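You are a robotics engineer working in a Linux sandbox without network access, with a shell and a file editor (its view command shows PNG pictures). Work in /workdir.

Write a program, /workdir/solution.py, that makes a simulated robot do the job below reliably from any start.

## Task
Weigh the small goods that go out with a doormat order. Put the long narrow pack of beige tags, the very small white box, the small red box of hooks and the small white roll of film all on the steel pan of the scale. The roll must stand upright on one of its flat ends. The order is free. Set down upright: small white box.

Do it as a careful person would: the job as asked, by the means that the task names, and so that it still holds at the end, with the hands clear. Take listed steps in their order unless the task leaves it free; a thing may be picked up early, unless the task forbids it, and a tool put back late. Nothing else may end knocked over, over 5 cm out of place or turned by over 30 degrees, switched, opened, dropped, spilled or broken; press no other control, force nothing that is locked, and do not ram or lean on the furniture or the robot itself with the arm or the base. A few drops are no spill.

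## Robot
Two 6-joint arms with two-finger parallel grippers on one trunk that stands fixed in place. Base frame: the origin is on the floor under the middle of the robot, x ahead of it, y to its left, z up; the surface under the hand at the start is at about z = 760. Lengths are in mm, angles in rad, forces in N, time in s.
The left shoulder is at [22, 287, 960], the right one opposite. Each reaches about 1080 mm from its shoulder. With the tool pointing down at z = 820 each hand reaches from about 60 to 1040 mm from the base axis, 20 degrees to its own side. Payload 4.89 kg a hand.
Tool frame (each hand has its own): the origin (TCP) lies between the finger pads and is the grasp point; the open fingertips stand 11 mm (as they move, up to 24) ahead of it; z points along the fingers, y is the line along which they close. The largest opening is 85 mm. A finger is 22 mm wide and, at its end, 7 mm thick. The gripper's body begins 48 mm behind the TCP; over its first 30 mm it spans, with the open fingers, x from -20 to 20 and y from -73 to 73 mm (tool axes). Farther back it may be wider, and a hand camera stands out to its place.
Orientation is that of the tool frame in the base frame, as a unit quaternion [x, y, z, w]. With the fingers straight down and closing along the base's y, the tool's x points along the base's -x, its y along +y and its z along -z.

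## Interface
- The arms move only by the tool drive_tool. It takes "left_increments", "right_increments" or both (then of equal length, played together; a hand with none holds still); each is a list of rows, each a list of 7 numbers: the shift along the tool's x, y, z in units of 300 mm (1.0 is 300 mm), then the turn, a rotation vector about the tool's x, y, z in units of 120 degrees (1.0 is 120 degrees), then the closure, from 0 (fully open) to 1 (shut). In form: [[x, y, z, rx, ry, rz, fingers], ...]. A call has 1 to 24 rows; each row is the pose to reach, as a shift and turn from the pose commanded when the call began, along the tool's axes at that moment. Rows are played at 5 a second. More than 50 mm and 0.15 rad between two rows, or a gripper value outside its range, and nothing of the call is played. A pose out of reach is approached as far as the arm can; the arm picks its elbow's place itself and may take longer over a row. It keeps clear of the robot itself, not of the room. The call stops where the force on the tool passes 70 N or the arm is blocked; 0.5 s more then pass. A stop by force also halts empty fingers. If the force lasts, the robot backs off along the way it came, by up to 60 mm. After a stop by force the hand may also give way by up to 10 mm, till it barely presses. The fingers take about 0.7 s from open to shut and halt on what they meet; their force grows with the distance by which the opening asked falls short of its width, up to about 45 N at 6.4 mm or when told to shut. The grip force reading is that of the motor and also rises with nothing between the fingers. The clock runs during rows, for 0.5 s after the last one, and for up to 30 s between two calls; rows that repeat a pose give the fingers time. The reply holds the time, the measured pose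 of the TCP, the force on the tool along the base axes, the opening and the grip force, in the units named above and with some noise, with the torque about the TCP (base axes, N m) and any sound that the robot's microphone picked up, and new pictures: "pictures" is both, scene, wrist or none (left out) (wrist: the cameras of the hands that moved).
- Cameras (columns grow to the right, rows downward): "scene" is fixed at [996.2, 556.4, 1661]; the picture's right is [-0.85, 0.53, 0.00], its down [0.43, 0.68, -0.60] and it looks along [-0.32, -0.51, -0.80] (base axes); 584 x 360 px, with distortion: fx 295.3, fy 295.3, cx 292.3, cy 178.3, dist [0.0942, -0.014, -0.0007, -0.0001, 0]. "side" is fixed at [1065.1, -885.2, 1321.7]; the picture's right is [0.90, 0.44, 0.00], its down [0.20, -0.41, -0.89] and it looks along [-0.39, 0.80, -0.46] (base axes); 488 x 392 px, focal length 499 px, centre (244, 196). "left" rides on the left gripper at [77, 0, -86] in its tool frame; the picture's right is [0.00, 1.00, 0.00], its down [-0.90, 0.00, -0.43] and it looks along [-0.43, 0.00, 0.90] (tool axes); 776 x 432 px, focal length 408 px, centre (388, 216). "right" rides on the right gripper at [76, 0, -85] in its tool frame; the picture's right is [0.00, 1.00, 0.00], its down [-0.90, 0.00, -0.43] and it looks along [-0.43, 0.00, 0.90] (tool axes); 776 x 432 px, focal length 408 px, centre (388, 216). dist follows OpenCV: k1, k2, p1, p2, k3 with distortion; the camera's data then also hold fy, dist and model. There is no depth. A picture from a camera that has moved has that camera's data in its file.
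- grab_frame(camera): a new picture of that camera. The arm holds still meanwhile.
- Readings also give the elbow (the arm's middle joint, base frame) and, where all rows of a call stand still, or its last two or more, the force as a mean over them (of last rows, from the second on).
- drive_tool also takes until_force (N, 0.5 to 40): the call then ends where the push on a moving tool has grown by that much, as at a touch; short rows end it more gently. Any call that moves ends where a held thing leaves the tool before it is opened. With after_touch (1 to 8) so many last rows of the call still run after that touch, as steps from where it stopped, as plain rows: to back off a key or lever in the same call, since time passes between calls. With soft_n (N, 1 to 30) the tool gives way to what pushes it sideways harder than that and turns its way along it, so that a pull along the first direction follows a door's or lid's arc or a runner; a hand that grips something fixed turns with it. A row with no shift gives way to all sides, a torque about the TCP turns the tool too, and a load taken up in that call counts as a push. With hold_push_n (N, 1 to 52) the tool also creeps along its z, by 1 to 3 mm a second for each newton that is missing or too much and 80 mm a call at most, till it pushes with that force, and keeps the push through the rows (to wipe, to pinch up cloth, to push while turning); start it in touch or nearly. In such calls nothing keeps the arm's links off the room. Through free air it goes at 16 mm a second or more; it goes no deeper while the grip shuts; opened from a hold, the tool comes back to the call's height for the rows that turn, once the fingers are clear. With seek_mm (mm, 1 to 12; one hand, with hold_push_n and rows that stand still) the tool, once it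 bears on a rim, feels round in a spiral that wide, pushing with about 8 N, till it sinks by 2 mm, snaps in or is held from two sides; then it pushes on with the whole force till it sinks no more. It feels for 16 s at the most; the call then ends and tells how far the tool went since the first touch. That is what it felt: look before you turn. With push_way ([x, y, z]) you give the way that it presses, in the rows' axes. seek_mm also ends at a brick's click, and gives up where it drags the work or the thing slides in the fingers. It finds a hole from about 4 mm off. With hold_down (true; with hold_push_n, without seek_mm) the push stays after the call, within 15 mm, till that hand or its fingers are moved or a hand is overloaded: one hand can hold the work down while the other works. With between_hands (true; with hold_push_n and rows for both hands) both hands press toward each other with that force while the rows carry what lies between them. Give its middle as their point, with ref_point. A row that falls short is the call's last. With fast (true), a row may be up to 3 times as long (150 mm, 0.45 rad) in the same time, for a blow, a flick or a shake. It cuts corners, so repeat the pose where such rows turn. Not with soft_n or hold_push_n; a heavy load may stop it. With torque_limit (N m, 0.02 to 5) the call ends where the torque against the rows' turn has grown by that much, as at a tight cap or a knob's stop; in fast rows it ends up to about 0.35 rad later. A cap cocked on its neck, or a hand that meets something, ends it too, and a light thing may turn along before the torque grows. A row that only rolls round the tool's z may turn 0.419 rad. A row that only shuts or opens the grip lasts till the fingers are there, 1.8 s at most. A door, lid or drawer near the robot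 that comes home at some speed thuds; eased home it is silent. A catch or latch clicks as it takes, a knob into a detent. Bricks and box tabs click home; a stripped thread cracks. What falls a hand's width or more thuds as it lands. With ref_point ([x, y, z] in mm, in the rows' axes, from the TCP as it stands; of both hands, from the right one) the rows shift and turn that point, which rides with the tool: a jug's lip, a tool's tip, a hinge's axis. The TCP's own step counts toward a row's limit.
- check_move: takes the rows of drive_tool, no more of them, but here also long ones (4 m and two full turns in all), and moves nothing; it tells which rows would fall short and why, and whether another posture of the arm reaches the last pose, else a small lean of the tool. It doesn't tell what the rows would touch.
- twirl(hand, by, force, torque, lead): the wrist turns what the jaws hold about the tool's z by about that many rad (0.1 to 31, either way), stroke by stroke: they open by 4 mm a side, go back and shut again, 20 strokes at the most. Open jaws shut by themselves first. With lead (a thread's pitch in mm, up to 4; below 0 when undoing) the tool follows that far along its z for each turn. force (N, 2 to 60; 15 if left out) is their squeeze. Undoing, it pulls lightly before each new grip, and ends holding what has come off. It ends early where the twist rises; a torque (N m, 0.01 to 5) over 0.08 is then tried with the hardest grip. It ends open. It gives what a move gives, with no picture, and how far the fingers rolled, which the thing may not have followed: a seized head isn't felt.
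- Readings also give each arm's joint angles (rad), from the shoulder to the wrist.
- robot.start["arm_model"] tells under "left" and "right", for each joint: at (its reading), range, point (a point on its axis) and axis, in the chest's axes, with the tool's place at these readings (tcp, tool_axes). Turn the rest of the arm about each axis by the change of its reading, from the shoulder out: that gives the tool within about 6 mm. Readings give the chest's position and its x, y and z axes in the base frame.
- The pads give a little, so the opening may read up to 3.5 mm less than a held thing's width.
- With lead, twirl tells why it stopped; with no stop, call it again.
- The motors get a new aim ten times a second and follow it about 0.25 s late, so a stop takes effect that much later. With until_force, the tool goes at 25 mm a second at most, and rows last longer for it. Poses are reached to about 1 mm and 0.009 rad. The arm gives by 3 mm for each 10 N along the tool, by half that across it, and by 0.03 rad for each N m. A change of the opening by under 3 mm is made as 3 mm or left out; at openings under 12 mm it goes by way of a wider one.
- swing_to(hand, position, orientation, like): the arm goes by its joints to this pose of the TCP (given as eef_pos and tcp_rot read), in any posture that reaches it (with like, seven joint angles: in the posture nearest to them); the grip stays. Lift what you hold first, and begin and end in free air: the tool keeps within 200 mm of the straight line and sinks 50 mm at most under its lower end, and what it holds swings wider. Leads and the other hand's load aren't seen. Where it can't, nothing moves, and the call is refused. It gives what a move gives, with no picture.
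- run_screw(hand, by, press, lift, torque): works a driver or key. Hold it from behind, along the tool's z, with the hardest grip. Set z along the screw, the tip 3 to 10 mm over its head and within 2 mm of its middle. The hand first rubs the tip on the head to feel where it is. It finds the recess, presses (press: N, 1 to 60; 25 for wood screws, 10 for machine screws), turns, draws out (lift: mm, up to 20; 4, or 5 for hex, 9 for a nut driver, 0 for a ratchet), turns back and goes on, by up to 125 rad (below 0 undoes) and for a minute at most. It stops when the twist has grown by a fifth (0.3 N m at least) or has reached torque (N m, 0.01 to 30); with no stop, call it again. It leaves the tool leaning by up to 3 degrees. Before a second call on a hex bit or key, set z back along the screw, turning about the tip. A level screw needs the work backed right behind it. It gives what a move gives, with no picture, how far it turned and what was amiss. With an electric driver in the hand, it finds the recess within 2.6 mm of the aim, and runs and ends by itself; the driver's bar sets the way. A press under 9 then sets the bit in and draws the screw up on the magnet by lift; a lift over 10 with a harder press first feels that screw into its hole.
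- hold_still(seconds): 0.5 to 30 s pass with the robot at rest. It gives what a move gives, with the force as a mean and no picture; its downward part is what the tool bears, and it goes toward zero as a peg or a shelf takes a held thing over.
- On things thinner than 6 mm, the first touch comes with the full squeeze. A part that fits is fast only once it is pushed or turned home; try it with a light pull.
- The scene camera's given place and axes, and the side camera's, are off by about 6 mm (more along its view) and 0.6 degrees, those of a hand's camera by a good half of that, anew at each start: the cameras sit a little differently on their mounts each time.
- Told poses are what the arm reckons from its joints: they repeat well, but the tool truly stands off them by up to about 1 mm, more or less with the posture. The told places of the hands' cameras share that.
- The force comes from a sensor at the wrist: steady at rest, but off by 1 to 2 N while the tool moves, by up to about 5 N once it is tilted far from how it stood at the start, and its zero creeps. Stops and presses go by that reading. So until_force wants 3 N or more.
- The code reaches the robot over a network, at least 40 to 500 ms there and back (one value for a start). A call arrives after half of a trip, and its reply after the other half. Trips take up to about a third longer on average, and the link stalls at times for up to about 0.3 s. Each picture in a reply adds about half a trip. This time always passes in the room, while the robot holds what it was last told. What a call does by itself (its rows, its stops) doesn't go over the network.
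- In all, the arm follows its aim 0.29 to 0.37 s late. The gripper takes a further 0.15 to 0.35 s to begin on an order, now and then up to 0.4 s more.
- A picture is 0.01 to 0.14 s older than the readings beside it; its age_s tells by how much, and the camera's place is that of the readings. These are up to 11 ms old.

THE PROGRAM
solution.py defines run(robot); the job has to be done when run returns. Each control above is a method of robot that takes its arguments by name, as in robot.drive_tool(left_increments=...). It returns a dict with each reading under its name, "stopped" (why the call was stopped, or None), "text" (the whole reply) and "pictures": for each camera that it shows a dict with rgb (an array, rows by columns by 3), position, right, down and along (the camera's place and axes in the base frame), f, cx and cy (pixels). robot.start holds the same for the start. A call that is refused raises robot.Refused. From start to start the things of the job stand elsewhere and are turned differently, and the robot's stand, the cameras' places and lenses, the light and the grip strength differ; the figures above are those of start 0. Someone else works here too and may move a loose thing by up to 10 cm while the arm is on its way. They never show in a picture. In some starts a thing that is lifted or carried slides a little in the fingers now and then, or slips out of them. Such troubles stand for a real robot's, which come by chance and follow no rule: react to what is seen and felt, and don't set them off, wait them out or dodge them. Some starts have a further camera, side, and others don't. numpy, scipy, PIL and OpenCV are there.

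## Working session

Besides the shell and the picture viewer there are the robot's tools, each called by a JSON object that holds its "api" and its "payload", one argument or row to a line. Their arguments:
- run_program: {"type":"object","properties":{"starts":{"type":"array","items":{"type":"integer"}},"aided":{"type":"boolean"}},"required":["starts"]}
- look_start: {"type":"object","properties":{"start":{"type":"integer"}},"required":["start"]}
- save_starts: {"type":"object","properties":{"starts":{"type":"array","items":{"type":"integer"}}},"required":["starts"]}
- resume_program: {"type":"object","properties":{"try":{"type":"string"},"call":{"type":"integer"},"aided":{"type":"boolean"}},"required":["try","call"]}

Start 0 reads:
clock: 0.0
left_eef_pos: [542.3, 142.4, 1116.7]
left_tcp_rot: [0.0, 1.0, 0.0, 0.0]
left_force: [0.0, 0.0, 0.0]
left_wrist_torque: [0.0, 0.0, 0.0]
left_finger_gap: 85.1
left_finger_force: 0.0
left_joint angles: [0.279, 0.115, 0.0, 1.517, 1.632, 1.571, 0.279]
left_elbow: [105.0, 399.9, 1381.9]
right_eef_pos: [634.9, -294.8, 1081.7]
right_tcp_rot: [0.001, 1.0, 0.001, 0.0]
right_force: [0.0, 0.0, 0.0]
right_wrist_torque: [0.0, 0.0, 0.0]
right_finger_gap: 85.1
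right_finger_force: 0.0
right_joint angles: [-0.016, 0.201, 0.0, 1.506, 1.705, 1.569, -0.016]
right_elbow: [144.9, -414.0, 1376.8]
chest position: [0.0, 0.1, 960.0]
chest axes: [[1.0, -0.0002, 0.0], [0.0002, 1.0, 0.0], [0.0, 0.0, 1.0]]
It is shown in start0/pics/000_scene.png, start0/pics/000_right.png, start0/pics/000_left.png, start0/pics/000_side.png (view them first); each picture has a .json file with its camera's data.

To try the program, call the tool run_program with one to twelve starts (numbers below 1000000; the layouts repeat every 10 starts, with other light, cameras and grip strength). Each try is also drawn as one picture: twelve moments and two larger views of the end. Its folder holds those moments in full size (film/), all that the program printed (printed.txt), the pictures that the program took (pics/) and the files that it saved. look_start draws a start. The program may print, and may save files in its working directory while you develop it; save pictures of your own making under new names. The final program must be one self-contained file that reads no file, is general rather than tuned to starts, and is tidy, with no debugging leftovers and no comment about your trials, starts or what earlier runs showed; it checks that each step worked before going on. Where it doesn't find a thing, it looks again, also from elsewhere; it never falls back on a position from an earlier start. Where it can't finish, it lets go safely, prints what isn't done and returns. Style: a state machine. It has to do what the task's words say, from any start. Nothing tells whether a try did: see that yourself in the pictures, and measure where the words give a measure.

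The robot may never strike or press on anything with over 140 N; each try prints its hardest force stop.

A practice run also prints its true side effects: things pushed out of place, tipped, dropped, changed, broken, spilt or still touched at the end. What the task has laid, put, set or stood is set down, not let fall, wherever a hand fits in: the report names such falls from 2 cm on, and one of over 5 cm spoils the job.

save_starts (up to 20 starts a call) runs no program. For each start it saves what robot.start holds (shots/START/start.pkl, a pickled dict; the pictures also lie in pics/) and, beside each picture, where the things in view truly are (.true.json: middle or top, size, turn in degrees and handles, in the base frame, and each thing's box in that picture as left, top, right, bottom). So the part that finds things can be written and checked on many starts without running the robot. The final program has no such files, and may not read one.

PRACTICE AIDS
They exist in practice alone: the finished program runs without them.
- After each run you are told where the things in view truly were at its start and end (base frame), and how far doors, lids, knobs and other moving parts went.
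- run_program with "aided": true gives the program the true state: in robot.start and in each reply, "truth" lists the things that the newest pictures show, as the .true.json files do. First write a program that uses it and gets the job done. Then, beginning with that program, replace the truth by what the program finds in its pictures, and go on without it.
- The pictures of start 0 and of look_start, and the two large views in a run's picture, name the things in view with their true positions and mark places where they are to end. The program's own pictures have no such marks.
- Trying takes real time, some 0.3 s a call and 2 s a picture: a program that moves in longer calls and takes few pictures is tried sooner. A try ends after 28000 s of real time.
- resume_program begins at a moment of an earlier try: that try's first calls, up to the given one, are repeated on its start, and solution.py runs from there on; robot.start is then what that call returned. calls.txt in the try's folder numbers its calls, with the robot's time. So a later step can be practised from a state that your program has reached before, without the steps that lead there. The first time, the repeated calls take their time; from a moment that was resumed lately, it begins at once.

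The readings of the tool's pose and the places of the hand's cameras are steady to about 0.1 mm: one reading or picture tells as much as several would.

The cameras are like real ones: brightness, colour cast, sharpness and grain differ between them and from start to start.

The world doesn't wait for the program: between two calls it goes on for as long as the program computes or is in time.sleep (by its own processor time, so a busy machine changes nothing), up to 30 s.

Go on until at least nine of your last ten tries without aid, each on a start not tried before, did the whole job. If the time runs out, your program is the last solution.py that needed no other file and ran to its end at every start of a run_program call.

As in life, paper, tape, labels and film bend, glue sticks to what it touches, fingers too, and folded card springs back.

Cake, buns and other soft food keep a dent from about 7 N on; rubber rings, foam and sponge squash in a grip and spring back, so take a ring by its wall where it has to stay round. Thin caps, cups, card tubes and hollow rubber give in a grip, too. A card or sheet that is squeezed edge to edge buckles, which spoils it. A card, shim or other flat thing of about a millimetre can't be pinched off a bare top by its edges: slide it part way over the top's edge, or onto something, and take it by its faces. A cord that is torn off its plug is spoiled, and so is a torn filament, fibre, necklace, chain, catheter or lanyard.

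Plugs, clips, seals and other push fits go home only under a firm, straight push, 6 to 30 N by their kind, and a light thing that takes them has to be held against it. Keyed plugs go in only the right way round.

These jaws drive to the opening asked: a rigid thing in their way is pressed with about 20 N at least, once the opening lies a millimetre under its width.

```bash
cd /workdir; ls -laR . | head -50; cat start0/pics/*.json; nproc; free -g; python3 -V; python3 -c "import cv2, numpy, scipy; print(cv2.__version__, numpy.__version__, scipy.__version__)"; pip list 2>/dev/null
```

```text
.:
total 16
drwxr-xr-x  4 agent agent 4096 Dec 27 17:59 .
drwxr-xr-x 22 root  root  4096 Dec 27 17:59 ..
drwxr-xr-x  2 agent agent 4096 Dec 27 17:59 pics
drwxr-xr-x  3 agent agent 4096 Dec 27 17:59 start0

./pics:
total 8
drwxr-xr-x 2 agent agent 4096 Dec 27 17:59 .
drwxr-xr-x 4 agent agent 4096 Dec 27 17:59 ..

./start0:
total 12
drwxr-xr-x 3 agent agent 4096 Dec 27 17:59 .
drwxr-xr-x 4 agent agent 4096 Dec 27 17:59 ..
drwxr-xr-x 2 agent agent 4096 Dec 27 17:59 pics

./start0/pics:
total 1492
drwxr-xr-x 2 agent agent   4096 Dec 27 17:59 .
drwxr-xr-x 3 agent agent   4096 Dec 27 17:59 ..
-rw-r--r-- 1 agent agent    195 Jan  1  1970 000_left.json
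-rw-r--r-- 1 agent agent 494118 Jan  1  1970 000_left.png
-rw-r--r-- 1 agent agent    194 Jan  1  1970 000_right.json
-rw-r--r-- 1 agent agent 368068 Jan  1  1970 000_right.png
-rw-r--r-- 1 agent agent    275 Jan  1  1970 000_scene.json
-rw-r--r-- 1 agent agent 336171 Jan  1  1970 000_scene.png
-rw-r--r-- 1 agent agent    197 Jan  1  1970 000_side.json
-rw-r--r-- 1 agent agent 296105 Jan  1  1970 000_side.png
{"position": [465.2, 141.7, 1203.3], "right": [-0.0001, 1.0, -0.0009], "down": [0.9026, 0.0004, 0.4306], "along": [0.4306, -0.0007, -0.9026], "f": 408.4, "cx": 388.0, "cy": 216.0, "age_s": 0.126}{"position": [559.8, -294.8, 1166.5], "right": [0.0004, 1.0, 0.0016], "down": [0.9027, -0.0011, 0.4303], "along": [0.4302, 0.0014, -0.9027], "f": 408.4, "cx": 388.0, "cy": 216.0, "age_s": 0.099}{"position": [996.2, 556.4, 1661.0], "right": [-0.8456, 0.5338, 0.0], "down": [0.4269, 0.6763, -0.6003], "along": [-0.3204, -0.5076, -0.7998], "f": 295.3, "cx": 292.3, "cy": 178.3, "fy": 295.3, "dist": [0.0942, -0.014, -0.0007, -0.0001, 0], "model": "radial", "age_s": 0.103}{"position": [1065.1, -885.2, 1321.7], "right": [0.8978, 0.4404, 0.0], "down": [0.2033, -0.4145, -0.8871], "along": [-0.3907, 0.7964, -0.4617], "f": 499.1, "cx": 244.0, "cy": 196.0, "age_s": 0.099}2
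               total        used        free      shared  buff/cache   available
Mem:               3           0           3           0           0           3
Swap:              0           0           0
Python 3.13.15
4.12.0 2.3.5 1.16.1
```

View /workdir/start0/pics/000_scene.png

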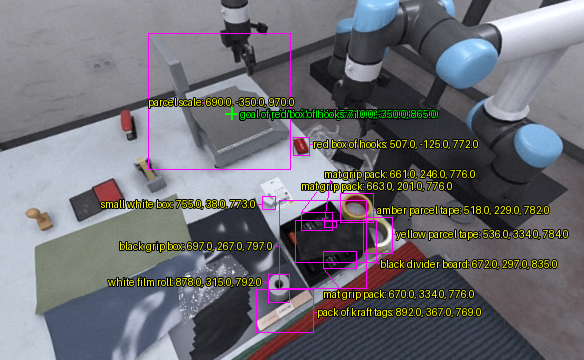

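View /workdir/start0/pics/000_right.png

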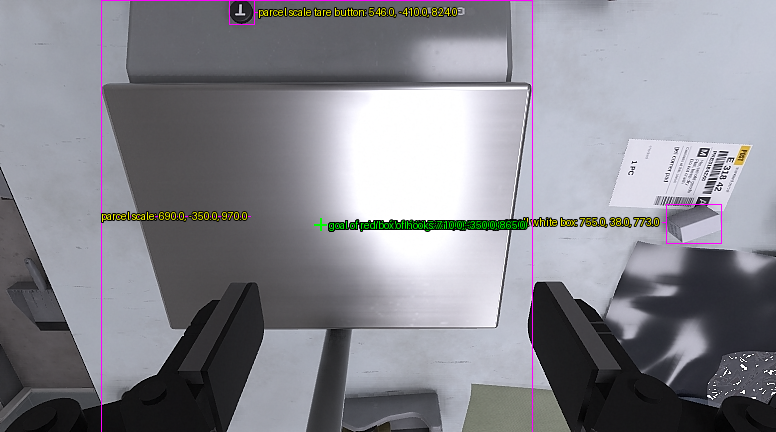

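View /workdir/start0/pics/000_left.png

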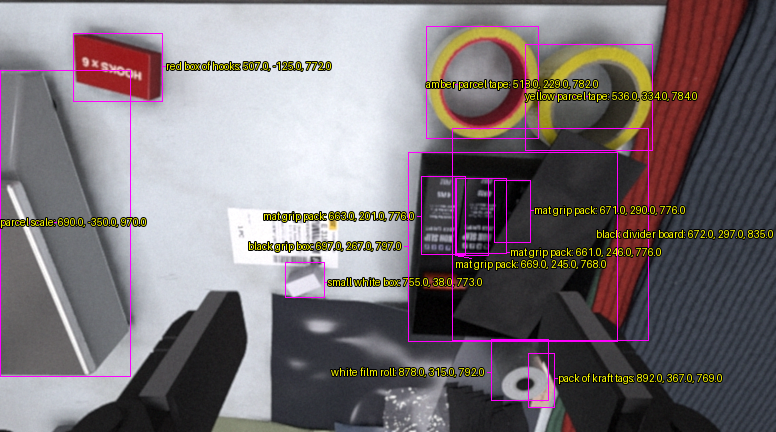

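View /workdir/start0/pics/000_side.png

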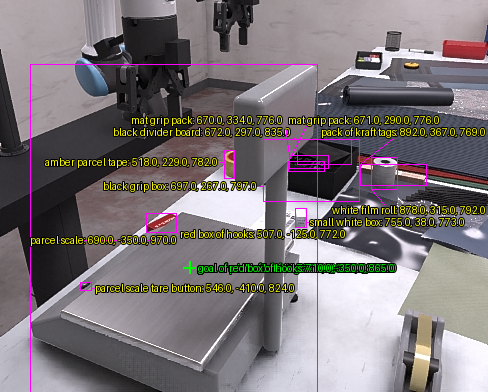

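{"api": "save_starts", "payload": {
  "starts": [0,1,2,3,4,5,6,7,8,9,10,11,12,13,14,15,16,17,18,19]
}}

```text
shots/0: start.pkl, pics/000_scene.true.json, pics/000_right.true.json, pics/000_left.true.json, pics/000_side.true.json
shots/1: start.pkl, pics/000_scene.true.json, pics/000_right.true.json, pics/000_left.true.json, pics/000_side.true.json
shots/2: start.pkl, pics/000_scene.true.json, pics/000_right.true.json, pics/000_left.true.json, pics/000_side.true.json
shots/3: start.pkl, pics/000_scene.true.json, pics/000_right.true.json, pics/000_left.true.json, pics/000_side.true.json
shots/4: start.pkl, pics/000_scene.true.json, pics/000_right.true.json, pics/000_left.true.json, pics/000_side.true.json
shots/5: start.pkl, pics/000_scene.true.json, pics/000_right.true.json, pics/000_left.true.json, pics/000_side.true.json
shots/6: start.pkl, pics/000_scene.true.json, pics/000_right.true.json, pics/000_left.true.json, pics/000_side.true.json
shots/7: start.pkl, pics/000_scene.true.json, pics/000_right.true.json, pics/000_left.true.json, pics/000_side.true.json
shots/8: start.pkl, pics/000_scene.true.json, pics/000_right.true.json, pics/000_left.true.json, pics/000_side.true.json
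shots/9: start.pkl, pics/000_scene.true.json, pics/000_right.true.json, pics/000_left.true.json, pics/000_side.true.json
shots/10: start.pkl, pics/000_scene.true.json, pics/000_right.true.json, pics/000_left.true.json, pics/000_side.true.json
shots/11: start.pkl, pics/000_scene.true.json, pics/000_right.true.json, pics/000_left.true.json, pics/000_side.true.json
shots/12: start.pkl, pics/000_scene.true.json, pics/000_right.true.json, pics/000_left.true.json, pics/000_side.true.json
shots/13: start.pkl, pics/000_scene.true.json, pics/000_right.true.json, pics/000_left.true.json, pics/000_side.true.json
shots/14: start.pkl, pics/000_scene.true.json, pics/000_right.true.json, pics/000_left.true.json, pics/000_side.true.json
shots/15: start.pkl, pics/000_scene.true.json, pics/000_right.true.json, pics/000_left.true.json, pics/000_side.true.json
shots/16: start.pkl, pics/000_scene.true.json, pics/000_right.true.json, pics/000_left.true.json, pics/000_side.true.json
shots/17: start.pkl, pics/000_scene.true.json, pics/000_right.true.json, pics/000_left.true.json, pics/000_side.true.json
shots/18: start.pkl, pics/000_scene.true.json, pics/000_right.true.json, pics/000_left.true.json, pics/000_side.true.json
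shots/19: start.pkl, pics/000_scene.true.json, pics/000_right.true.json, pics/000_left.true.json, pics/000_side.true.json
```

```bash
cd /workdir; ls shots/0 shots/0/pics; cat shots/0/pics/000_scene.true.json; echo; cat shots/0/pics/000_right.true.json; python3 -c "
import pickle
s=pickle.load(open('shots/0/start.pkl','rb'))
for k,v in s.items():
    if k=='pictures':
        for c,p in v.items(): print(c,{a:(b.shape if hasattr(b,'shape') else b) for a,b in p.items()})
    else: print(k,repr(v))
"
```

```text
shots/0:
pics
start.pkl

shots/0/pics:
000_left.json
000_left.png
000_left.true.json
000_right.json
000_right.png
000_right.true.json
000_scene.json
000_scene.png
000_scene.true.json
000_side.json
000_side.png
000_side.true.json
{"time_s": 0.0, "things": [{"name": "white film roll", "centre": [878.0, 315.0, 792.0], "size": [58.0, 57.0, 62.0], "yaw": -90.0, "tilt": 0, "foot_top_z": [761.0, 823.0], "box": [268, 274, 289, 302]}, {"name": "parcel scale pan", "top": [710.0, -350.0, 865.0], "size": [296.0, 220.0], "yaw": -90.0}, {"name": "pack of kraft tags", "centre": [892.0, 367.0, 769.0], "size": [26.0, 165.0, 16.0], "yaw": -93.0, "tilt": 1, "foot_top_z": [760.0, 777.0], "box": [256, 289, 313, 332]}, {"name": "small white box", "centre": [755.0, 38.0, 773.0], "size": [21.0, 40.0, 26.0], "yaw": 24.0, "tilt": 1, "foot_top_z": [760.0, 787.0], "box": [262, 196, 275, 209]}, {"name": "red box of hooks", "centre": [507.0, -125.0, 772.0], "size": [70.0, 45.0, 24.0], "yaw": -105.0, "tilt": 0, "foot_top_z": [760.0, 784.0], "box": [293, 137, 309, 155]}, {"name": "parcel scale", "centre": [690.0, -350.0, 970.0], "size": [320.0, 360.0, 420.0], "yaw": -90.0, "tilt": 0, "foot_top_z": [760.0, 1180.0], "box": [148, 33, 290, 169]}, {"name": "parcel scale tare button", "centre": [546.0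, -410.0, 824.0], "handles": [[546.0, -410.0, 826.0]], "moves": "slides", "axis": [0.51, 0.0, -0.86], "now": -0.0, "shut_open": [0.0, 2.0]}, {"name": "amber parcel tape", "centre": [518.0, 229.0, 782.0], "size": [100.0, 98.0, 45.0], "yaw": -90.0, "tilt": 0, "foot_top_z": [760.0, 805.0], "box": [340, 193, 373, 222]}, {"name": "black divider board", "centre": [672.0, 297.0, 835.0], "size": [92.0, 226.0, 3.0], "yaw": -112.0, "tilt": 0, "foot_top_z": [834.0, 837.0], "box": [295, 220, 376, 262]}, {"name": "mat grip pack", "centre": [663.0, 201.0, 776.0], "size": [42.0, 100.0, 8.0], "yaw": -93.0, "tilt": 0, "foot_top_z": [772.0, 780.0], "box": [301, 212, 332, 230]}, {"name": "mat grip pack", "centre": [661.0, 246.0, 776.0], "size": [42.0, 100.0, 8.0], "yaw": -93.0, "tilt": 0, "foot_top_z": [772.0, 780.0], "box": [324, 221, 336, 227]}, {"name": "yellow parcel tape", "centre": [536.0, 334.0, 784.0], "size": [104.0, 101.0, 48.0], "yaw": -90.0, "tilt": 0, "foot_top_z": [760.0, 808.0], "box": [363, 217, 392, 253]}, {"name": "mat grip pack", "centre": [669.0, 245.0, 768.0], "size": [42.0, 100.0, 8.0], "yaw": -93.0, "tilt": 0, "foot_top_z": [764.0, 772.0]}, {"name": "black grip box", "centre": [697.0, 267.0, 797.0], "size": [190.0, 195.0, 74.0], "yaw": -93.0, "tilt": 0, "foot_top_z": [760.0, 834.0], "box": [279, 200, 366, 288]}, {"name": "mat grip pack", "centre": [671.0, 290.0, 776.0], "size": [42.0, 100.0, 8.0], "yaw": -93.0, "tilt": 0, "foot_top_z": [772.0, 780.0]}, {"name": "mat grip pack", "centre": [670.0, 334.0, 776.0], "size": [42.0, 100.0, 8.0], "yaw": -93.0, "tilt": 0, "foot_top_z": [772.0, 780.0], "box": [323, 251, 356, 268]}]}
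{"time_s": 0.0, "things": [{"name": "white film roll", "centre": [878.0, 315.0, 792.0], "size": [58.0, 57.0, 62.0], "yaw": -90.0, "tilt": 0, "foot_top_z": [761.0, 823.0]}, {"name": "parcel scale pan", "top": [710.0, -350.0, 865.0], "size": [296.0, 220.0], "yaw": -90.0}, {"name": "pack of kraft tags", "centre": [892.0, 367.0, 769.0], "size": [26.0, 165.0, 16.0], "yaw": -93.0, "tilt": 1, "foot_top_z": [760.0, 777.0]}, {"name": "small white box", "centre": [755.0, 38.0, 773.0], "size": [21.0, 40.0, 26.0], "yaw": 24.0, "tilt": 1, "foot_top_z": [760.0, 787.0], "box": [666, 204, 721, 243]}, {"name": "red box of hooks", "centre": [507.0, -125.0, 772.0], "size": [70.0, 45.0, 24.0], "yaw": -105.0, "tilt": 0, "foot_top_z": [760.0, 784.0]}, {"name": "parcel scale", "centre": [690.0, -350.0, 970.0], "size": [320.0, 360.0, 420.0], "yaw": -90.0, "tilt": 0, "foot_top_z": [760.0, 1180.0], "box": [101, 0, 532, 432]}, {"name": "parcel scale tare button", "centre": [546.0, -410.0, 824.0], "handles": [[546.0, -410.0, 826.0]], "moves": "slides", "axis": [0.51, 0.0, -0.86], "now": -0.0, "shut_open": [0.0, 2.0], "box": [229, 0, 254, 24]}, {"name": "amber parcel tape", "centre": [518.0, 229.0, 782.0], "size": [100.0, 98.0, 45.0], "yaw": -90.0, "tilt": 0, "foot_top_z": [760.0, 805.0]}, {"name": "black divider board", "centre": [672.0, 297.0, 835.0], "size": [92.0, 226.0, 3.0], "yaw": -112.0, "tilt": 0, "foot_top_z": [834.0, 837.0]}, {"name": "mat grip pack", "centre": [663.0, 201.0, 776.0], "size": [42.0, 100.0, 8.0], "yaw": -93.0, "tilt": 0, "foot_top_z": [772.0, 780.0]}, {"name": "mat grip pack", "centre": [661.0, 246.0, 776.0], "size": [42.0, 100.0, 8.0], "yaw": -93.0, "tilt": 0, "foot_top_z": [772.0, 780.0]}, {"name": "yellow parcel tape", "centre": [536.0, 334.0, 784.0], "size": [104.0, 101.0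, 48.0], "yaw": -90.0, "tilt": 0, "foot_top_z": [760.0, 808.0]}, {"name": "mat grip pack", "centre": [669.0, 245.0, 768.0], "size": [42.0, 100.0, 8.0], "yaw": -93.0, "tilt": 0, "foot_top_z": [764.0, 772.0]}, {"name": "black grip box", "centre": [697.0, 267.0, 797.0], "size": [190.0, 195.0, 74.0], "yaw": -93.0, "tilt": 0, "foot_top_z": [760.0, 834.0]}, {"name": "mat grip pack", "centre": [671.0, 290.0, 776.0], "size": [42.0, 100.0, 8.0], "yaw": -93.0, "tilt": 0, "foot_top_z": [772.0, 780.0]}, {"name": "mat grip pack", "centre": [670.0, 334.0, 776.0], "size": [42.0, 100.0, 8.0], "yaw": -93.0, "tilt": 0, "foot_top_z": [772.0, 780.0]}]}stopped None
text 'clock: 0.0\nleft_eef_pos: [542.3, 142.4, 1116.7]\nleft_tcp_rot: [0.0, 1.0, 0.0, 0.0]\nleft_force: [0.0, 0.0, 0.0]\nleft_wrist_torque: [0.0, 0.0, 0.0]\nleft_finger_gap: 85.1\nleft_finger_force: 0.0\nleft_joint angles: [0.279, 0.115, 0.0, 1.517, 1.632, 1.571, 0.279]\nleft_elbow: [105.0, 399.9, 1381.9]\nright_eef_pos: [634.9, -294.8, 1081.7]\nright_tcp_rot: [0.001, 1.0, 0.001, 0.0]\nright_force: [0.0, 0.0, 0.0]\nright_wrist_torque: [0.0, 0.0, 0.0]\nright_finger_gap: 85.1\nright_finger_force: 0.0\nright_joint angles: [-0.016, 0.201, 0.0, 1.506, 1.705, 1.569, -0.016]\nright_elbow: [144.9, -414.0, 1376.8]\nchest position: [0.0, 0.1, 960.0]\nchest axes: [[1.0, -0.0002, 0.0], [0.0002, 1.0, 0.0], [0.0, 0.0, 1.0]]'
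clock 0.0
left_eef_pos [542.3, 142.4, 1116.7]
left_tcp_rot [0.0, 1.0, 0.0, 0.0]
left_force [0.0, 0.0, 0.0]
left_wrist_torque [0.0, 0.0, 0.0]
left_finger_gap 85.1
left_finger_force 0.0
left_joint angles [0.279, 0.115, 0.0, 1.517, 1.632, 1.571, 0.279]
left_elbow [105.0, 399.9, 1381.9]
right_eef_pos [634.9, -294.8, 1081.7]
right_tcp_rot [0.001, 1.0, 0.001, 0.0]
right_force [0.0, 0.0, 0.0]
right_wrist_torque [0.0, 0.0, 0.0]
right_finger_gap 85.1
right_finger_force 0.0
right_joint angles [-0.016, 0.201, 0.0, 1.506, 1.705, 1.569, -0.016]
right_elbow [144.9, -414.0, 1376.8]
chest position [0.0, 0.1, 960.0]
chest axes [[1.0, -0.0002, 0.0], [0.0002, 1.0, 0.0], [0.0, 0.0, 1.0]]
scene {'position': (3,), 'right': (3,), 'down': (3,), 'along': (3,), 'f': 295.3, 'cx': 292.3, 'cy': 178.3, 'fy': 295.3, 'dist': (5,), 'model': 'radial', 'age_s': 0.103, 'rgb': (360, 584, 3)}
right {'position': (3,), 'right': (3,), 'down': (3,), 'along': (3,), 'f': 408.4, 'cx': 388.0, 'cy': 216.0, 'age_s': 0.099, 'rgb': (432, 776, 3)}
left {'position': (3,), 'right': (3,), 'down': (3,), 'along': (3,), 'f': 408.4, 'cx': 388.0, 'cy': 216.0, 'age_s': 0.126, 'rgb': (432, 776, 3)}
side {'position': (3,), 'right': (3,), 'down': (3,), 'along': (3,), 'f': 499.1, 'cx': 244.0, 'cy': 196.0, 'age_s': 0.099, 'rgb': (392, 488, 3)}
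arm_model {'left': {'at': [0.27908, 0.11449, 0.0, 1.51669, 1.63171, 1.5708, 0.27855], 'range': [[-2.96706, 2.96706], [-1.65806, 1.95477], [0.0, 0.0], [0.03491, 2.86234], [-1.15192, 4.76475], [-2.96706, 2.96706], [-3.05433, 3.05433]], 'point': [[60.0, 420.0, 0.0], [22.0, 287.3, 0.0], [22.0, 287.3, 0.0], [104.8, 399.9, 422.2], [480.9, 292.1, 398.6], [446.0, 170.0, 398.6], [542.1, 142.5, 298.6]], 'axis': [[0.0, 0.0, -1.0], [0.2754, 0.9613, 0.0], [0.0, 0.0, 0.0], [0.2754, 0.9613, 0.0], [-0.2754, -0.9613, 0.0], [0.9613, -0.2754, 0.0006], [-0.0005, 0.0001, 1.0]], 'slides': [False, False, False, False, False, False, False], 'tcp': [542.2, 142.5, 156.6], 'tool_axes': [[-1.0, 0.0004, -0.0005], [0.0004, 1.0, -0.0001], [0.0005, -0.0001, -1.0]]}, 'right': {'at': [-0.01623, 0.20036, 0.0, 1.50535, 1.70536, 1.56853, -0.01536], 'range': [[-2.96706, 2.96706], [-1.65806, 1.95477], [0.0, 0.0], [0.03491, 2.86234], [-1.15192, 4.76475], [-2.96706, 2.96706], [-3.05433, 3.05433]], 'point': [[60.0, -420.0, 0.0], [62.2, -282.0, 0.0], [62.2, -282.0, 0.0], [144.7, -414.4, 416.5], [533.1, -420.7, 363.8], [535.1, -293.7, 363.8], [635.1, -295.1, 263.7]], 'axis': [[0.0, 0.0, 1.0], [0.0162, 0.9999, 0.0], [0.0, 0.0, 0.0], [0.0162, 0.9999, 0.0], [-0.0162, -0.9999, 0.0], [-0.9999, 0.0162, 0.0003], [-0.0003, 0.0024, -1.0]], 'slides': [False, False, False, False, False, False, False], 'tcp': [635.0, -294.8, 121.7], 'tool_axes': [[-1.0, 0.0008, 0.0003], [0.0008, 1.0, 0.0024], [-0.0003, 0.0024, -1.0]]}}
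```

```bash
cd /workdir; cat > tab.py <<'E'
import json,glob,pickle,sys
import numpy as np
for s in map(int,sys.argv[1:]):
    th={}
    for f in sorted(glob.glob(f'shots/{s}/pics/*.true.json')):
        for t in json.load(open(f))['things']:
            th.setdefault(t['name'],t)
    st=pickle.load(open(f'shots/{s}/start.pkl','rb'))
    print('==',s,st['left_eef_pos'],st['right_eef_pos'],st['chest position'],{c:(p['rgb'].shape[:2],p['f']) for c,p in st['pictures'].items()}, st['pictures']['scene']['position'])
    for n,t in th.items():
        if 'mat grip' in n or 'tare' in n: continue
        print('   %-22s'%n,t.get('centre',t.get('top')),t.get('size'),t.get('yaw'),t.get('tilt'),t.get('foot_top_z'))
E
python3 tab.py 0 1 2 3 4 5 6 7 8 9 10 11 12
```

```text
== 0 [542.3, 142.4, 1116.7] [634.9, -294.8, 1081.7] [0.0, 0.1, 960.0] {'scene': ((360, 584), 295.3), 'right': ((432, 776), 408.4), 'left': ((432, 776), 408.4), 'side': ((392, 488), 499.1)} [ 996.2  556.4 1661. ]
   white film roll        [878.0, 315.0, 792.0] [58.0, 57.0, 62.0] -90.0 0 [761.0, 823.0]
   parcel scale pan       [710.0, -350.0, 865.0] [296.0, 220.0] -90.0 None None
   pack of kraft tags     [892.0, 367.0, 769.0] [26.0, 165.0, 16.0] -93.0 1 [760.0, 777.0]
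   small white box        [755.0, 38.0, 773.0] [21.0, 40.0, 26.0] 24.0 1 [760.0, 787.0]
   red box of hooks       [507.0, -125.0, 772.0] [70.0, 45.0, 24.0] -105.0 0 [760.0, 784.0]
   parcel scale           [690.0, -350.0, 970.0] [320.0, 360.0, 420.0] -90.0 0 [760.0, 1180.0]
   amber parcel tape      [518.0, 229.0, 782.0] [100.0, 98.0, 45.0] -90.0 0 [760.0, 805.0]
   black divider board    [672.0, 297.0, 835.0] [92.0, 226.0, 3.0] -112.0 0 [834.0, 837.0]
   yellow parcel tape     [536.0, 334.0, 784.0] [104.0, 101.0, 48.0] -90.0 0 [760.0, 808.0]
   black grip box         [697.0, 267.0, 797.0] [190.0, 195.0, 74.0] -93.0 0 [760.0, 834.0]
== 1 [538.2, 158.5, 1104.2] [481.9, -347.2, 1063.0] [-0.1, 0.0, 959.9] {'scene': ((360, 584), 305.3), 'right': ((432, 776), 408.4), 'left': ((432, 776), 408.4), 'side': ((392, 488), 424.0)} [ 989.8  595.3 1510.2]
   white film roll        [892.0, 198.0, 792.0] [58.0, 57.0, 62.0] -176.0 0 [761.0, 823.0]
   parcel scale pan       [710.0, -450.0, 865.0] [296.0, 220.0] -90.0 None None
   pack of kraft tags     [892.0, 268.0, 769.0] [26.0, 165.0, 16.0] -92.0 1 [761.0, 777.0]
   small white box        [756.0, -28.0, 773.0] [21.0, 40.0, 26.0] -27.0 1 [760.0, 787.0]
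   red box of hooks       [589.0, -213.0, 772.0] [70.0, 45.0, 24.0] 135.0 0 [760.0, 784.0]
   black divider board    [672.0, 197.0, 835.0] [92.0, 226.0, 3.0] -111.0 0 [834.0, 837.0]
   amber parcel tape      [518.0, 129.0, 782.0] [100.0, 98.0, 45.0] -90.0 0 [760.0, 805.0]
   yellow parcel tape     [536.0, 234.0, 784.0] [104.0, 101.0, 48.0] -90.0 0 [760.0, 808.0]
   parcel scale           [690.0, -450.0, 970.0] [320.0, 360.0, 420.0] -90.0 0 [760.0, 1180.0]
   black grip box         [697.0, 167.0, 797.0] [190.0, 195.0, 74.0] -93.0 0 [760.0, 834.0]
== 2 [538.8, 154.6, 1146.0] [653.7, -355.2, 1106.6] [-0.0, -0.2, 959.9] {'scene': ((360, 584), 475.5), 'right': ((432, 776), 408.4), 'left': ((432, 776), 408.4), 'side': ((392, 488), 394.6)} [1803.9   76.  1669.2]
   white film roll        [878.0, 265.0, 792.0] [58.0, 57.0, 62.0] -90.0 0 [761.0, 823.0]
   parcel scale pan       [710.0, -400.0, 865.0] [296.0, 220.0] -90.0 None None
   pack of kraft tags     [892.0, 317.0, 769.0] [26.0, 165.0, 16.0] -93.0 1 [760.0, 777.0]
   small white box        [703.0, -176.0, 773.0] [21.0, 40.0, 26.0] 20.0 0 [760.0, 786.0]
   red box of hooks       [577.0, -175.0, 772.0] [70.0, 45.0, 24.0] 168.0 0 [760.0, 784.0]
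   parcel scale           [690.0, -400.0, 970.0] [320.0, 360.0, 420.0] -90.0 0 [760.0, 1180.0]
   black divider board    [672.0, 247.0, 835.0] [92.0, 226.0, 3.0] -112.0 0 [834.0, 837.0]
   amber parcel tape      [518.0, 179.0, 782.0] [100.0, 98.0, 45.0] -90.0 0 [760.0, 805.0]
   yellow parcel tape     [536.0, 284.0, 784.0] [104.0, 101.0, 48.0] -90.0 0 [760.0, 808.0]
   black grip box         [697.0, 217.0, 797.0] [190.0, 195.0, 74.0] -93.0 0 [760.0, 834.0]
== 3 [656.0, 214.7, 1056.4] [503.8, -246.8, 1070.3] [-0.0, -0.1, 960.0] {'scene': ((360, 584), 346.0), 'right': ((432, 776), 408.4), 'left': ((432, 776), 408.4), 'side': ((392, 488), 439.6)} [1365.5  241.6 1548.5]
   white film roll        [828.0, 315.0, 792.0] [58.0, 57.0, 62.0] -90.0 0 [761.0, 823.0]
   parcel scale pan       [660.0, -350.0, 865.0] [296.0, 220.0] -90.0 None None
   pack of kraft tags     [842.0, 367.0, 769.0] [26.0, 165.0, 16.0] -93.0 1 [760.0, 777.0]
   small white box        [475.0, 55.0, 773.0] [21.0, 40.0, 26.0] -89.0 0 [760.0, 786.0]
   red box of hooks       [509.0, -119.0, 772.0] [70.0, 45.0, 24.0] 90.0 0 [760.0, 784.0]
   black divider board    [622.0, 297.0, 835.0] [92.0, 226.0, 3.0] -112.0 0 [834.0, 837.0]
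   black grip box         [647.0, 267.0, 797.0] [190.0, 195.0, 74.0] -93.0 0 [760.0, 834.0]
   orange crayon marker   [709.0, 256.0, 774.0] [19.0, 140.0, 21.0] 177.0 1 [763.0, 786.0]
   parcel scale           [640.0, -350.0, 970.0] [320.0, 360.0, 420.0] -90.0 0 [760.0, 1180.0]
== 4 [423.3, 554.3, 1077.6] [573.2, -346.7, 1081.5] [0.0, -0.1, 959.9] {'scene': ((360, 584), 462.5), 'right': ((432, 776), 408.4), 'left': ((432, 776), 408.4), 'side': ((392, 488), 522.4)} [ 337.9  505.7 1840.4]
   white film roll        [878.0, 265.0, 792.0] [58.0, 57.0, 62.0] -90.0 0 [761.0, 823.0]
   parcel scale pan       [710.0, -400.0, 865.0] [296.0, 220.0] -90.0 None None
   pack of kraft tags     [892.0, 317.0, 769.0] [26.0, 165.0, 16.0] -93.0 1 [760.0, 777.0]
   small white box        [697.0, -123.0, 773.0] [21.0, 40.0, 26.0] 55.0 0 [760.0, 786.0]
   red box of hooks       [482.0, -153.0, 772.0] [70.0, 45.0, 24.0] -29.0 0 [760.0, 784.0]
   parcel scale           [690.0, -400.0, 970.0] [320.0, 360.0, 420.0] -90.0 0 [760.0, 1180.0]
   white ballpoint pen    [583.0, 341.0, 766.0] [9.0, 138.0, 11.0] -93.0 0 [760.0, 771.0]
   yellow parcel tape     [536.0, 284.0, 784.0] [104.0, 101.0, 48.0] -90.0 0 [760.0, 808.0]
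== 5 [550.3, 106.1, 1091.1] [597.9, -354.9, 1098.3] [-0.1, -0.0, 960.2] {'scene': ((360, 584), 418.1), 'right': ((432, 776), 408.4), 'left': ((432, 776), 408.4), 'side': ((392, 488), 538.5)} [1243.6  389.6 2039.7]
   white film roll        [836.0, 254.0, 792.0] [58.0, 57.0, 62.0] -98.0 0 [761.0, 823.0]
   parcel scale pan       [660.0, -400.0, 865.0] [296.0, 220.0] -90.0 None None
   pack of kraft tags     [842.0, 318.0, 769.0] [26.0, 165.0, 16.0] -92.0 1 [761.0, 777.0]
   small white box        [594.0, -54.0, 773.0] [21.0, 40.0, 26.0] 123.0 1 [760.0, 786.0]
   red box of hooks       [445.0, -111.0, 772.0] [70.0, 45.0, 24.0] 128.0 0 [760.0, 784.0]
   parcel scale           [640.0, -400.0, 970.0] [320.0, 360.0, 420.0] -90.0 0 [760.0, 1180.0]
   black divider board    [622.0, 247.0, 835.0] [92.0, 226.0, 3.0] -111.0 0 [834.0, 837.0]
   amber parcel tape      [468.0, 179.0, 782.0] [100.0, 98.0, 45.0] -90.0 0 [760.0, 805.0]
   black grip box         [647.0, 217.0, 797.0] [190.0, 195.0, 74.0] -93.0 0 [760.0, 834.0]
   yellow parcel tape     [486.0, 284.0, 784.0] [104.0, 101.0, 48.0] -90.0 0 [760.0, 808.0]
== 6 [594.7, 230.8, 1113.5] [606.5, -370.7, 1132.1] [0.1, 0.2, 959.8] {'scene': ((360, 584), 366.1), 'right': ((432, 776), 408.4), 'left': ((432, 776), 408.4), 'side': ((392, 488), 435.8)} [1259.5  111.8 1660.2]
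   white film roll        [778.0, 315.0, 792.0] [58.0, 57.0, 62.0] -90.0 0 [761.0, 823.0]
   parcel scale pan       [610.0, -350.0, 865.0] [296.0, 220.0] -90.0 None None
   pack of kraft tags     [792.0, 367.0, 769.0] [26.0, 165.0, 16.0] -93.0 1 [760.0, 777.0]
   small white box        [637.0, -58.0, 773.0] [21.0, 40.0, 26.0] -49.0 2 [760.0, 787.0]
   red box of hooks       [469.0, -109.0, 772.0] [70.0, 45.0, 24.0] -29.0 0 [760.0, 784.0]
   black divider board    [572.0, 297.0, 835.0] [92.0, 226.0, 3.0] -112.0 0 [834.0, 837.0]
   parcel scale           [590.0, -350.0, 970.0] [320.0, 360.0, 420.0] -90.0 0 [760.0, 1180.0]
   black grip box         [597.0, 267.0, 797.0] [190.0, 195.0, 74.0] -93.0 0 [760.0, 834.0]
   orange crayon marker   [659.0, 256.0, 774.0] [19.0, 140.0, 21.0] 177.0 1 [763.0, 786.0]
   amber parcel tape      [418.0, 229.0, 782.0] [100.0, 98.0, 45.0] -90.0 0 [760.0, 805.0]
== 7 [551.8, 96.7, 1083.5] [556.0, -305.6, 1063.1] [0.0, 0.0, 960.1] {'scene': ((360, 584), 313.3), 'right': ((432, 776), 408.4), 'left': ((432, 776), 408.4), 'side': ((392, 488), 438.5)} [ 703.7  521.1 1713.4]
   white film roll        [828.0, 265.0, 792.0] [58.0, 57.0, 62.0] -90.0 0 [761.0, 823.0]
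   parcel scale pan       [660.0, -400.0, 865.0] [296.0, 220.0] -90.0 None None
   pack of kraft tags     [842.0, 317.0, 769.0] [26.0, 165.0, 16.0] -93.0 1 [760.0, 777.0]
   small white box        [540.0, -25.0, 773.0] [21.0, 40.0, 26.0] -43.0 0 [760.0, 786.0]
   red box of hooks       [718.0, -151.0, 772.0] [70.0, 45.0, 24.0] 62.0 0 [760.0, 784.0]
   parcel scale           [640.0, -400.0, 970.0] [320.0, 360.0, 420.0] -90.0 0 [760.0, 1180.0]
   black divider board    [622.0, 247.0, 835.0] [92.0, 226.0, 3.0] -112.0 0 [834.0, 837.0]
   amber parcel tape      [468.0, 179.0, 782.0] [100.0, 98.0, 45.0] -90.0 0 [760.0, 805.0]
   black grip box         [647.0, 217.0, 797.0] [190.0, 195.0, 74.0] -93.0 0 [760.0, 834.0]
== 8 [580.7, 159.9, 1115.7] [494.1, -369.6, 1149.2] [0.1, 0.0, 960.0] {'scene': ((360, 584), 322.2), 'right': ((432, 776), 408.4), 'left': ((432, 776), 408.4), 'side': ((392, 488), 433.9)} [1259.3  233.3 1614.3]
   white film roll        [828.0, 215.0, 792.0] [58.0, 57.0, 62.0] -90.0 0 [761.0, 823.0]
   parcel scale pan       [660.0, -450.0, 865.0] [296.0, 220.0] -90.0 None None
   pack of kraft tags     [842.0, 268.0, 769.0] [26.0, 165.0, 16.0] -92.0 1 [760.0, 777.0]
   small white box        [445.0, 42.0, 773.0] [21.0, 40.0, 26.0] 70.0 0 [760.0, 786.0]
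   red box of hooks       [496.0, -145.0, 772.0] [70.0, 45.0, 24.0] 174.0 0 [760.0, 784.0]
   black divider board    [622.0, 197.0, 835.0] [92.0, 226.0, 3.0] -111.0 0 [834.0, 837.0]
   black grip box         [647.0, 167.0, 797.0] [190.0, 195.0, 74.0] -93.0 0 [760.0, 834.0]
   yellow parcel tape     [486.0, 234.0, 784.0] [104.0, 101.0, 48.0] -90.0 0 [760.0, 808.0]
   amber parcel tape      [468.0, 129.0, 782.0] [100.0, 98.0, 45.0] -90.0 0 [760.0, 805.0]
   parcel scale           [640.0, -450.0, 970.0] [320.0, 360.0, 420.0] -90.0 0 [760.0, 1180.0]
== 9 [439.9, 526.1, 1064.7] [505.9, -343.5, 1155.4] [-0.1, 0.1, 960.0] {'scene': ((360, 584), 373.1), 'right': ((432, 776), 408.4), 'left': ((432, 776), 408.4), 'side': ((392, 488), 369.1)} [ 645.2  830.4 1592.3]
   white film roll        [878.0, 215.0, 792.0] [58.0, 57.0, 62.0] -90.0 0 [761.0, 823.0]
   parcel scale pan       [710.0, -450.0, 865.0] [296.0, 220.0] -90.0 None None
   pack of kraft tags     [892.0, 267.0, 769.0] [26.0, 165.0, 16.0] -93.0 1 [760.0, 777.0]
   small white box        [662.0, -248.0, 773.0] [21.0, 40.0, 26.0] 35.0 0 [760.0, 786.0]
   red box of hooks       [598.0, -147.0, 772.0] [70.0, 45.0, 24.0] 157.0 0 [760.0, 784.0]
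   parcel scale           [690.0, -450.0, 970.0] [320.0, 360.0, 420.0] -90.0 0 [760.0, 1180.0]
   white ballpoint pen    [583.0, 291.0, 766.0] [9.0, 138.0, 11.0] -93.0 0 [760.0, 771.0]
   yellow parcel tape     [536.0, 234.0, 784.0] [104.0, 101.0, 48.0] -90.0 0 [760.0, 808.0]
   grey doormat           [769.0, 606.0, 775.0] None None None None
== 10 [424.1, 582.4, 1115.5] [518.8, -212.4, 1124.2] [-0.1, -0.3, 960.0] {'scene': ((360, 584), 467.8), 'right': ((432, 776), 408.4), 'left': ((432, 776), 408.4), 'side': ((392, 488), 381.2)} [1420.5  -15.8 1750.2]
   white film roll        [878.0, 315.0, 792.0] [58.0, 57.0, 62.0] -90.0 0 [761.0, 823.0]
   parcel scale pan       [710.0, -350.0, 865.0] [296.0, 220.0] -90.0 None None
   pack of kraft tags     [892.0, 367.0, 769.0] [26.0, 165.0, 16.0] -93.0 1 [760.0, 777.0]
   small white box        [755.0, 38.0, 773.0] [21.0, 40.0, 26.0] 24.0 1 [760.0, 787.0]
   red box of hooks       [507.0, -125.0, 772.0] [70.0, 45.0, 24.0] -105.0 0 [760.0, 784.0]
   parcel scale           [690.0, -350.0, 970.0] [320.0, 360.0, 420.0] -90.0 0 [760.0, 1180.0]
   yellow parcel tape     [536.0, 334.0, 784.0] [104.0, 101.0, 48.0] -90.0 0 [760.0, 808.0]
   white ballpoint pen    [583.0, 391.0, 766.0] [9.0, 138.0, 11.0] -93.0 0 [760.0, 771.0]
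== 11 [411.5, 547.1, 1104.9] [641.3, -421.1, 1131.7] [0.0, -0.1, 960.0] {'scene': ((360, 584), 418.4), 'right': ((432, 776), 408.4), 'left': ((432, 776), 408.4), 'side': ((392, 488), 378.8)} [ 765.5  902.7 1549. ]
   white film roll        [892.0, 198.0, 792.0] [58.0, 57.0, 62.0] -176.0 0 [761.0, 823.0]
   parcel scale pan       [710.0, -450.0, 865.0] [296.0, 220.0] -90.0 None None
   pack of kraft tags     [892.0, 268.0, 769.0] [26.0, 165.0, 16.0] -92.0 1 [761.0, 777.0]
   small white box        [756.0, -28.0, 773.0] [21.0, 40.0, 26.0] -27.0 1 [760.0, 787.0]
   red box of hooks       [589.0, -213.0, 772.0] [70.0, 45.0, 24.0] 135.0 0 [760.0, 784.0]
   parcel scale           [690.0, -450.0, 970.0] [320.0, 360.0, 420.0] -90.0 0 [760.0, 1180.0]
== 12 [550.7, 103.7, 1109.2] [606.8, -424.2, 1082.8] [0.1, -0.1, 960.1] {'scene': ((360, 584), 315.9), 'right': ((432, 776), 408.4), 'left': ((432, 776), 408.4), 'side': ((392, 488), 464.7)} [1183.8  196.4 1753.4]
   white film roll        [878.0, 265.0, 792.0] [58.0, 57.0, 62.0] -90.0 0 [761.0, 823.0]
   parcel scale pan       [710.0, -400.0, 865.0] [296.0, 220.0] -90.0 None None
   pack of kraft tags     [892.0, 318.0, 769.0] [26.0, 165.0, 16.0] -92.0 1 [760.0, 777.0]
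   small white box        [703.0, -176.0, 773.0] [21.0, 40.0, 26.0] 20.0 0 [760.0, 786.0]
   red box of hooks       [577.0, -175.0, 772.0] [70.0, 45.0, 24.0] 168.0 0 [760.0, 784.0]
   parcel scale           [690.0, -400.0, 970.0] [320.0, 360.0, 420.0] -90.0 0 [760.0, 1180.0]
   black divider board    [672.0, 247.0, 835.0] [92.0, 226.0, 3.0] -111.0 0 [834.0, 837.0]
   amber parcel tape      [518.0, 179.0, 782.0] [100.0, 98.0, 45.0] -90.0 0 [760.0, 805.0]
   yellow parcel tape     [536.0, 284.0, 784.0] [104.0, 101.0, 48.0] -90.0 0 [760.0, 808.0]
   black grip box         [697.0, 217.0, 797.0] [190.0, 195.0, 74.0] -93.0 0 [760.0, 834.0]
```

```bash
cd /workdir; mkdir -p v; cat > mont.py <<'E'
import pickle,sys,cv2,numpy as np
cam=sys.argv[1]; out=sys.argv[2]; cols=int(sys.argv[3]); sc=float(sys.argv[4])
ims=[]
for s in map(int,sys.argv[5:]):
    st=pickle.load(open(f'shots/{s}/start.pkl','rb'))
    if cam not in st['pictures']: continue
    im=st['pictures'][cam]['rgb'][:,:,::-1].copy()
    im=cv2.resize(im,None,fx=sc,fy=sc,interpolation=cv2.INTER_CUBIC)
    cv2.putText(im,str(s),(5,20),0,0.7,(0,255,255),2)
    ims.append(im)
h=max(i.shape[0] for i in ims);w=max(i.shape[1] for i in ims)
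rows=(len(ims)+cols-1)//cols
M=np.zeros((rows*h,cols*w,3),np.uint8)
for k,i in enumerate(ims): M[k//cols*h:k//cols*h+i.shape[0],k%cols*w:k%cols*w+i.shape[1]]=i
cv2.imwrite(out,M)
E
python3 mont.py scene v/sc.png 3 1 0 1 2 3 4 5 6 7 8 9 10 11
```

```text
(no output)
```

View /workdir/v/sc.png

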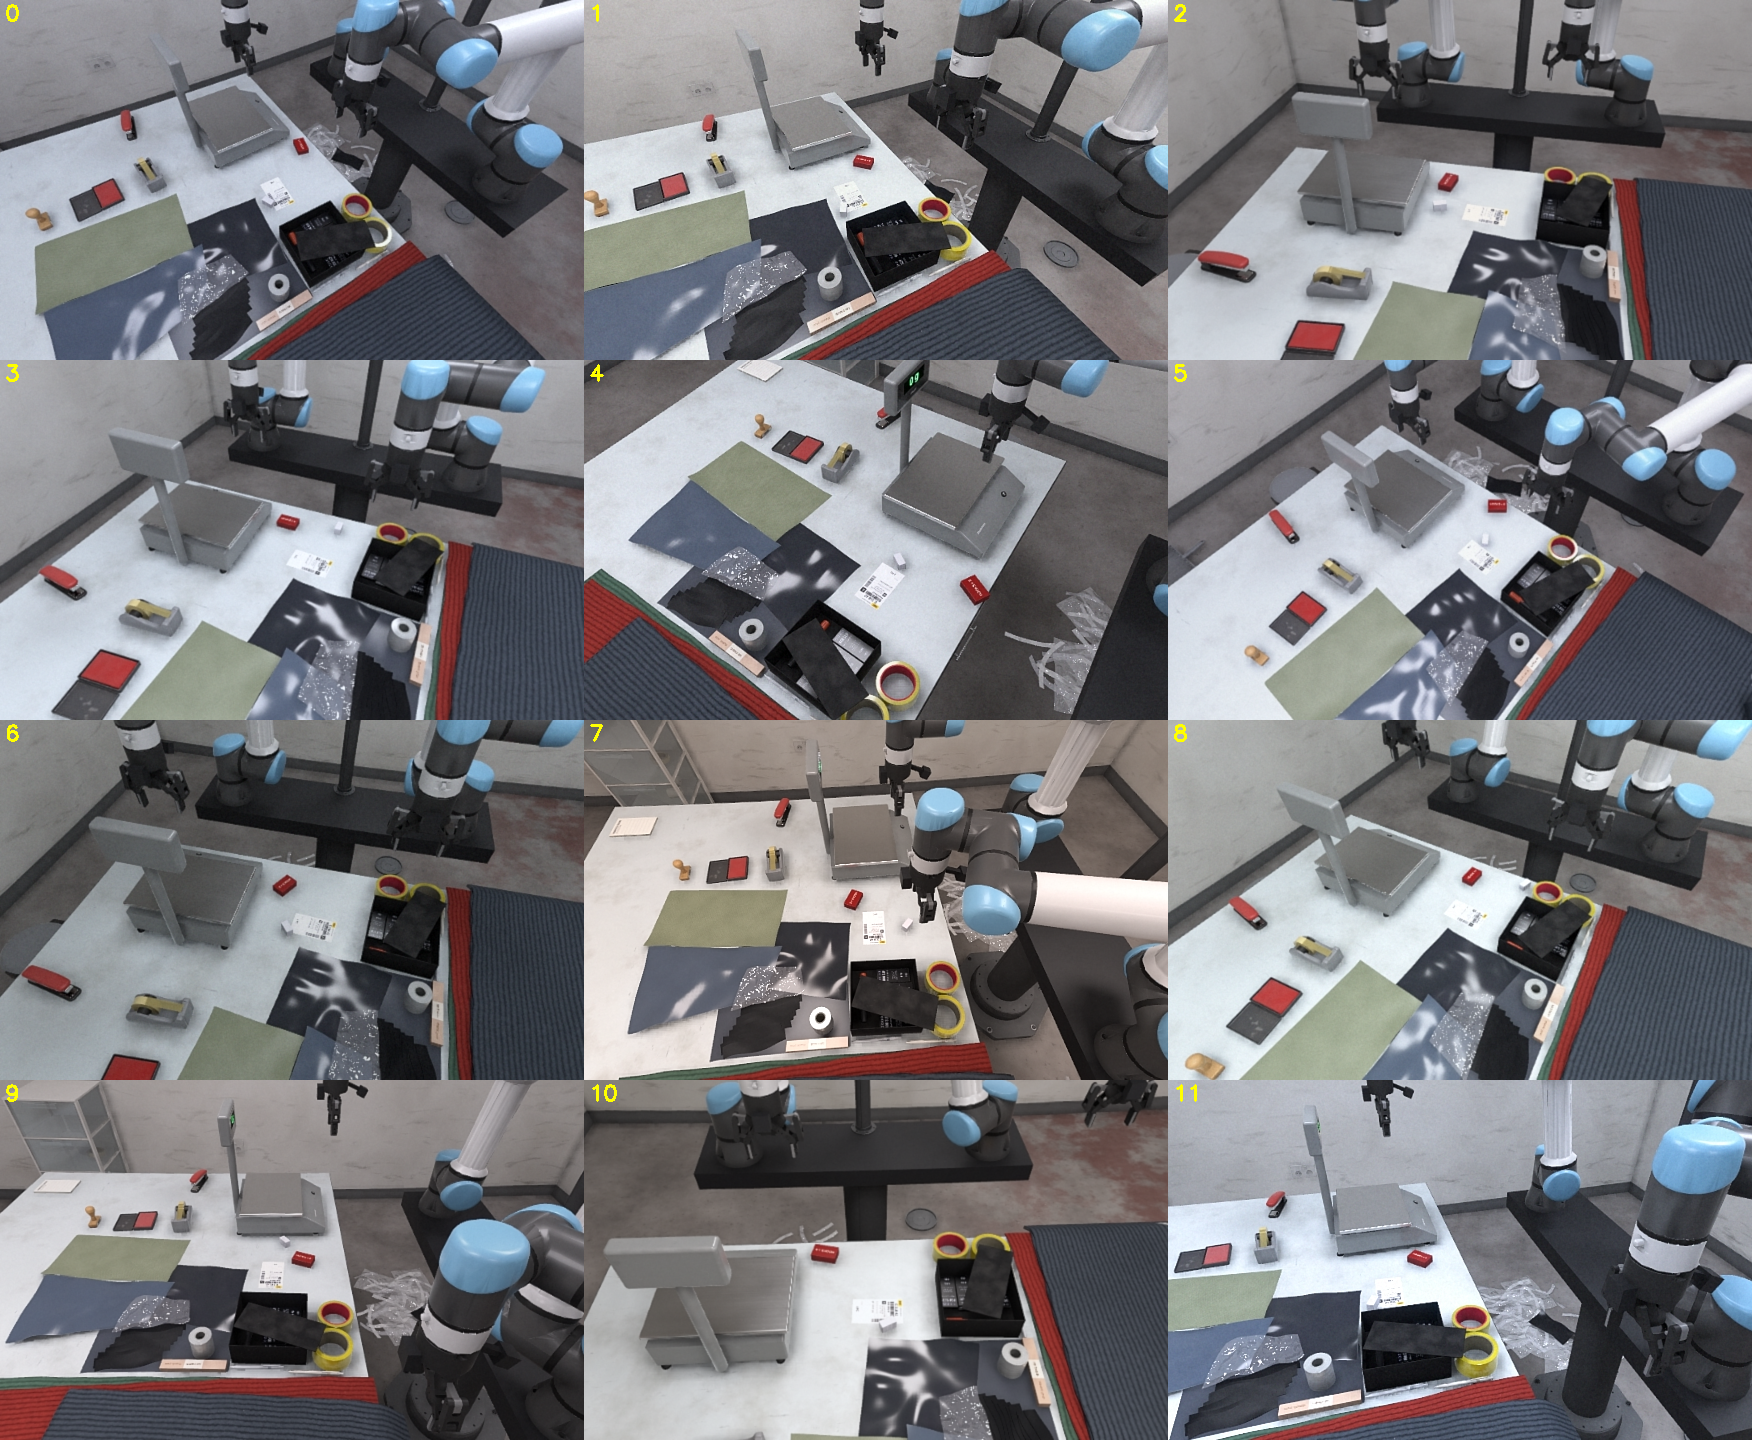

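```bash
cd /workdir; python3 mont.py left v/l.png 2 1 0 1 2 3 4 5 6 7; python3 mont.py right v/r.png 2 1 0 1 2 3 6 7 8 9; python3 mont.py scene v/s.png 1 2.5 11 4
```

```text
(no output)
```

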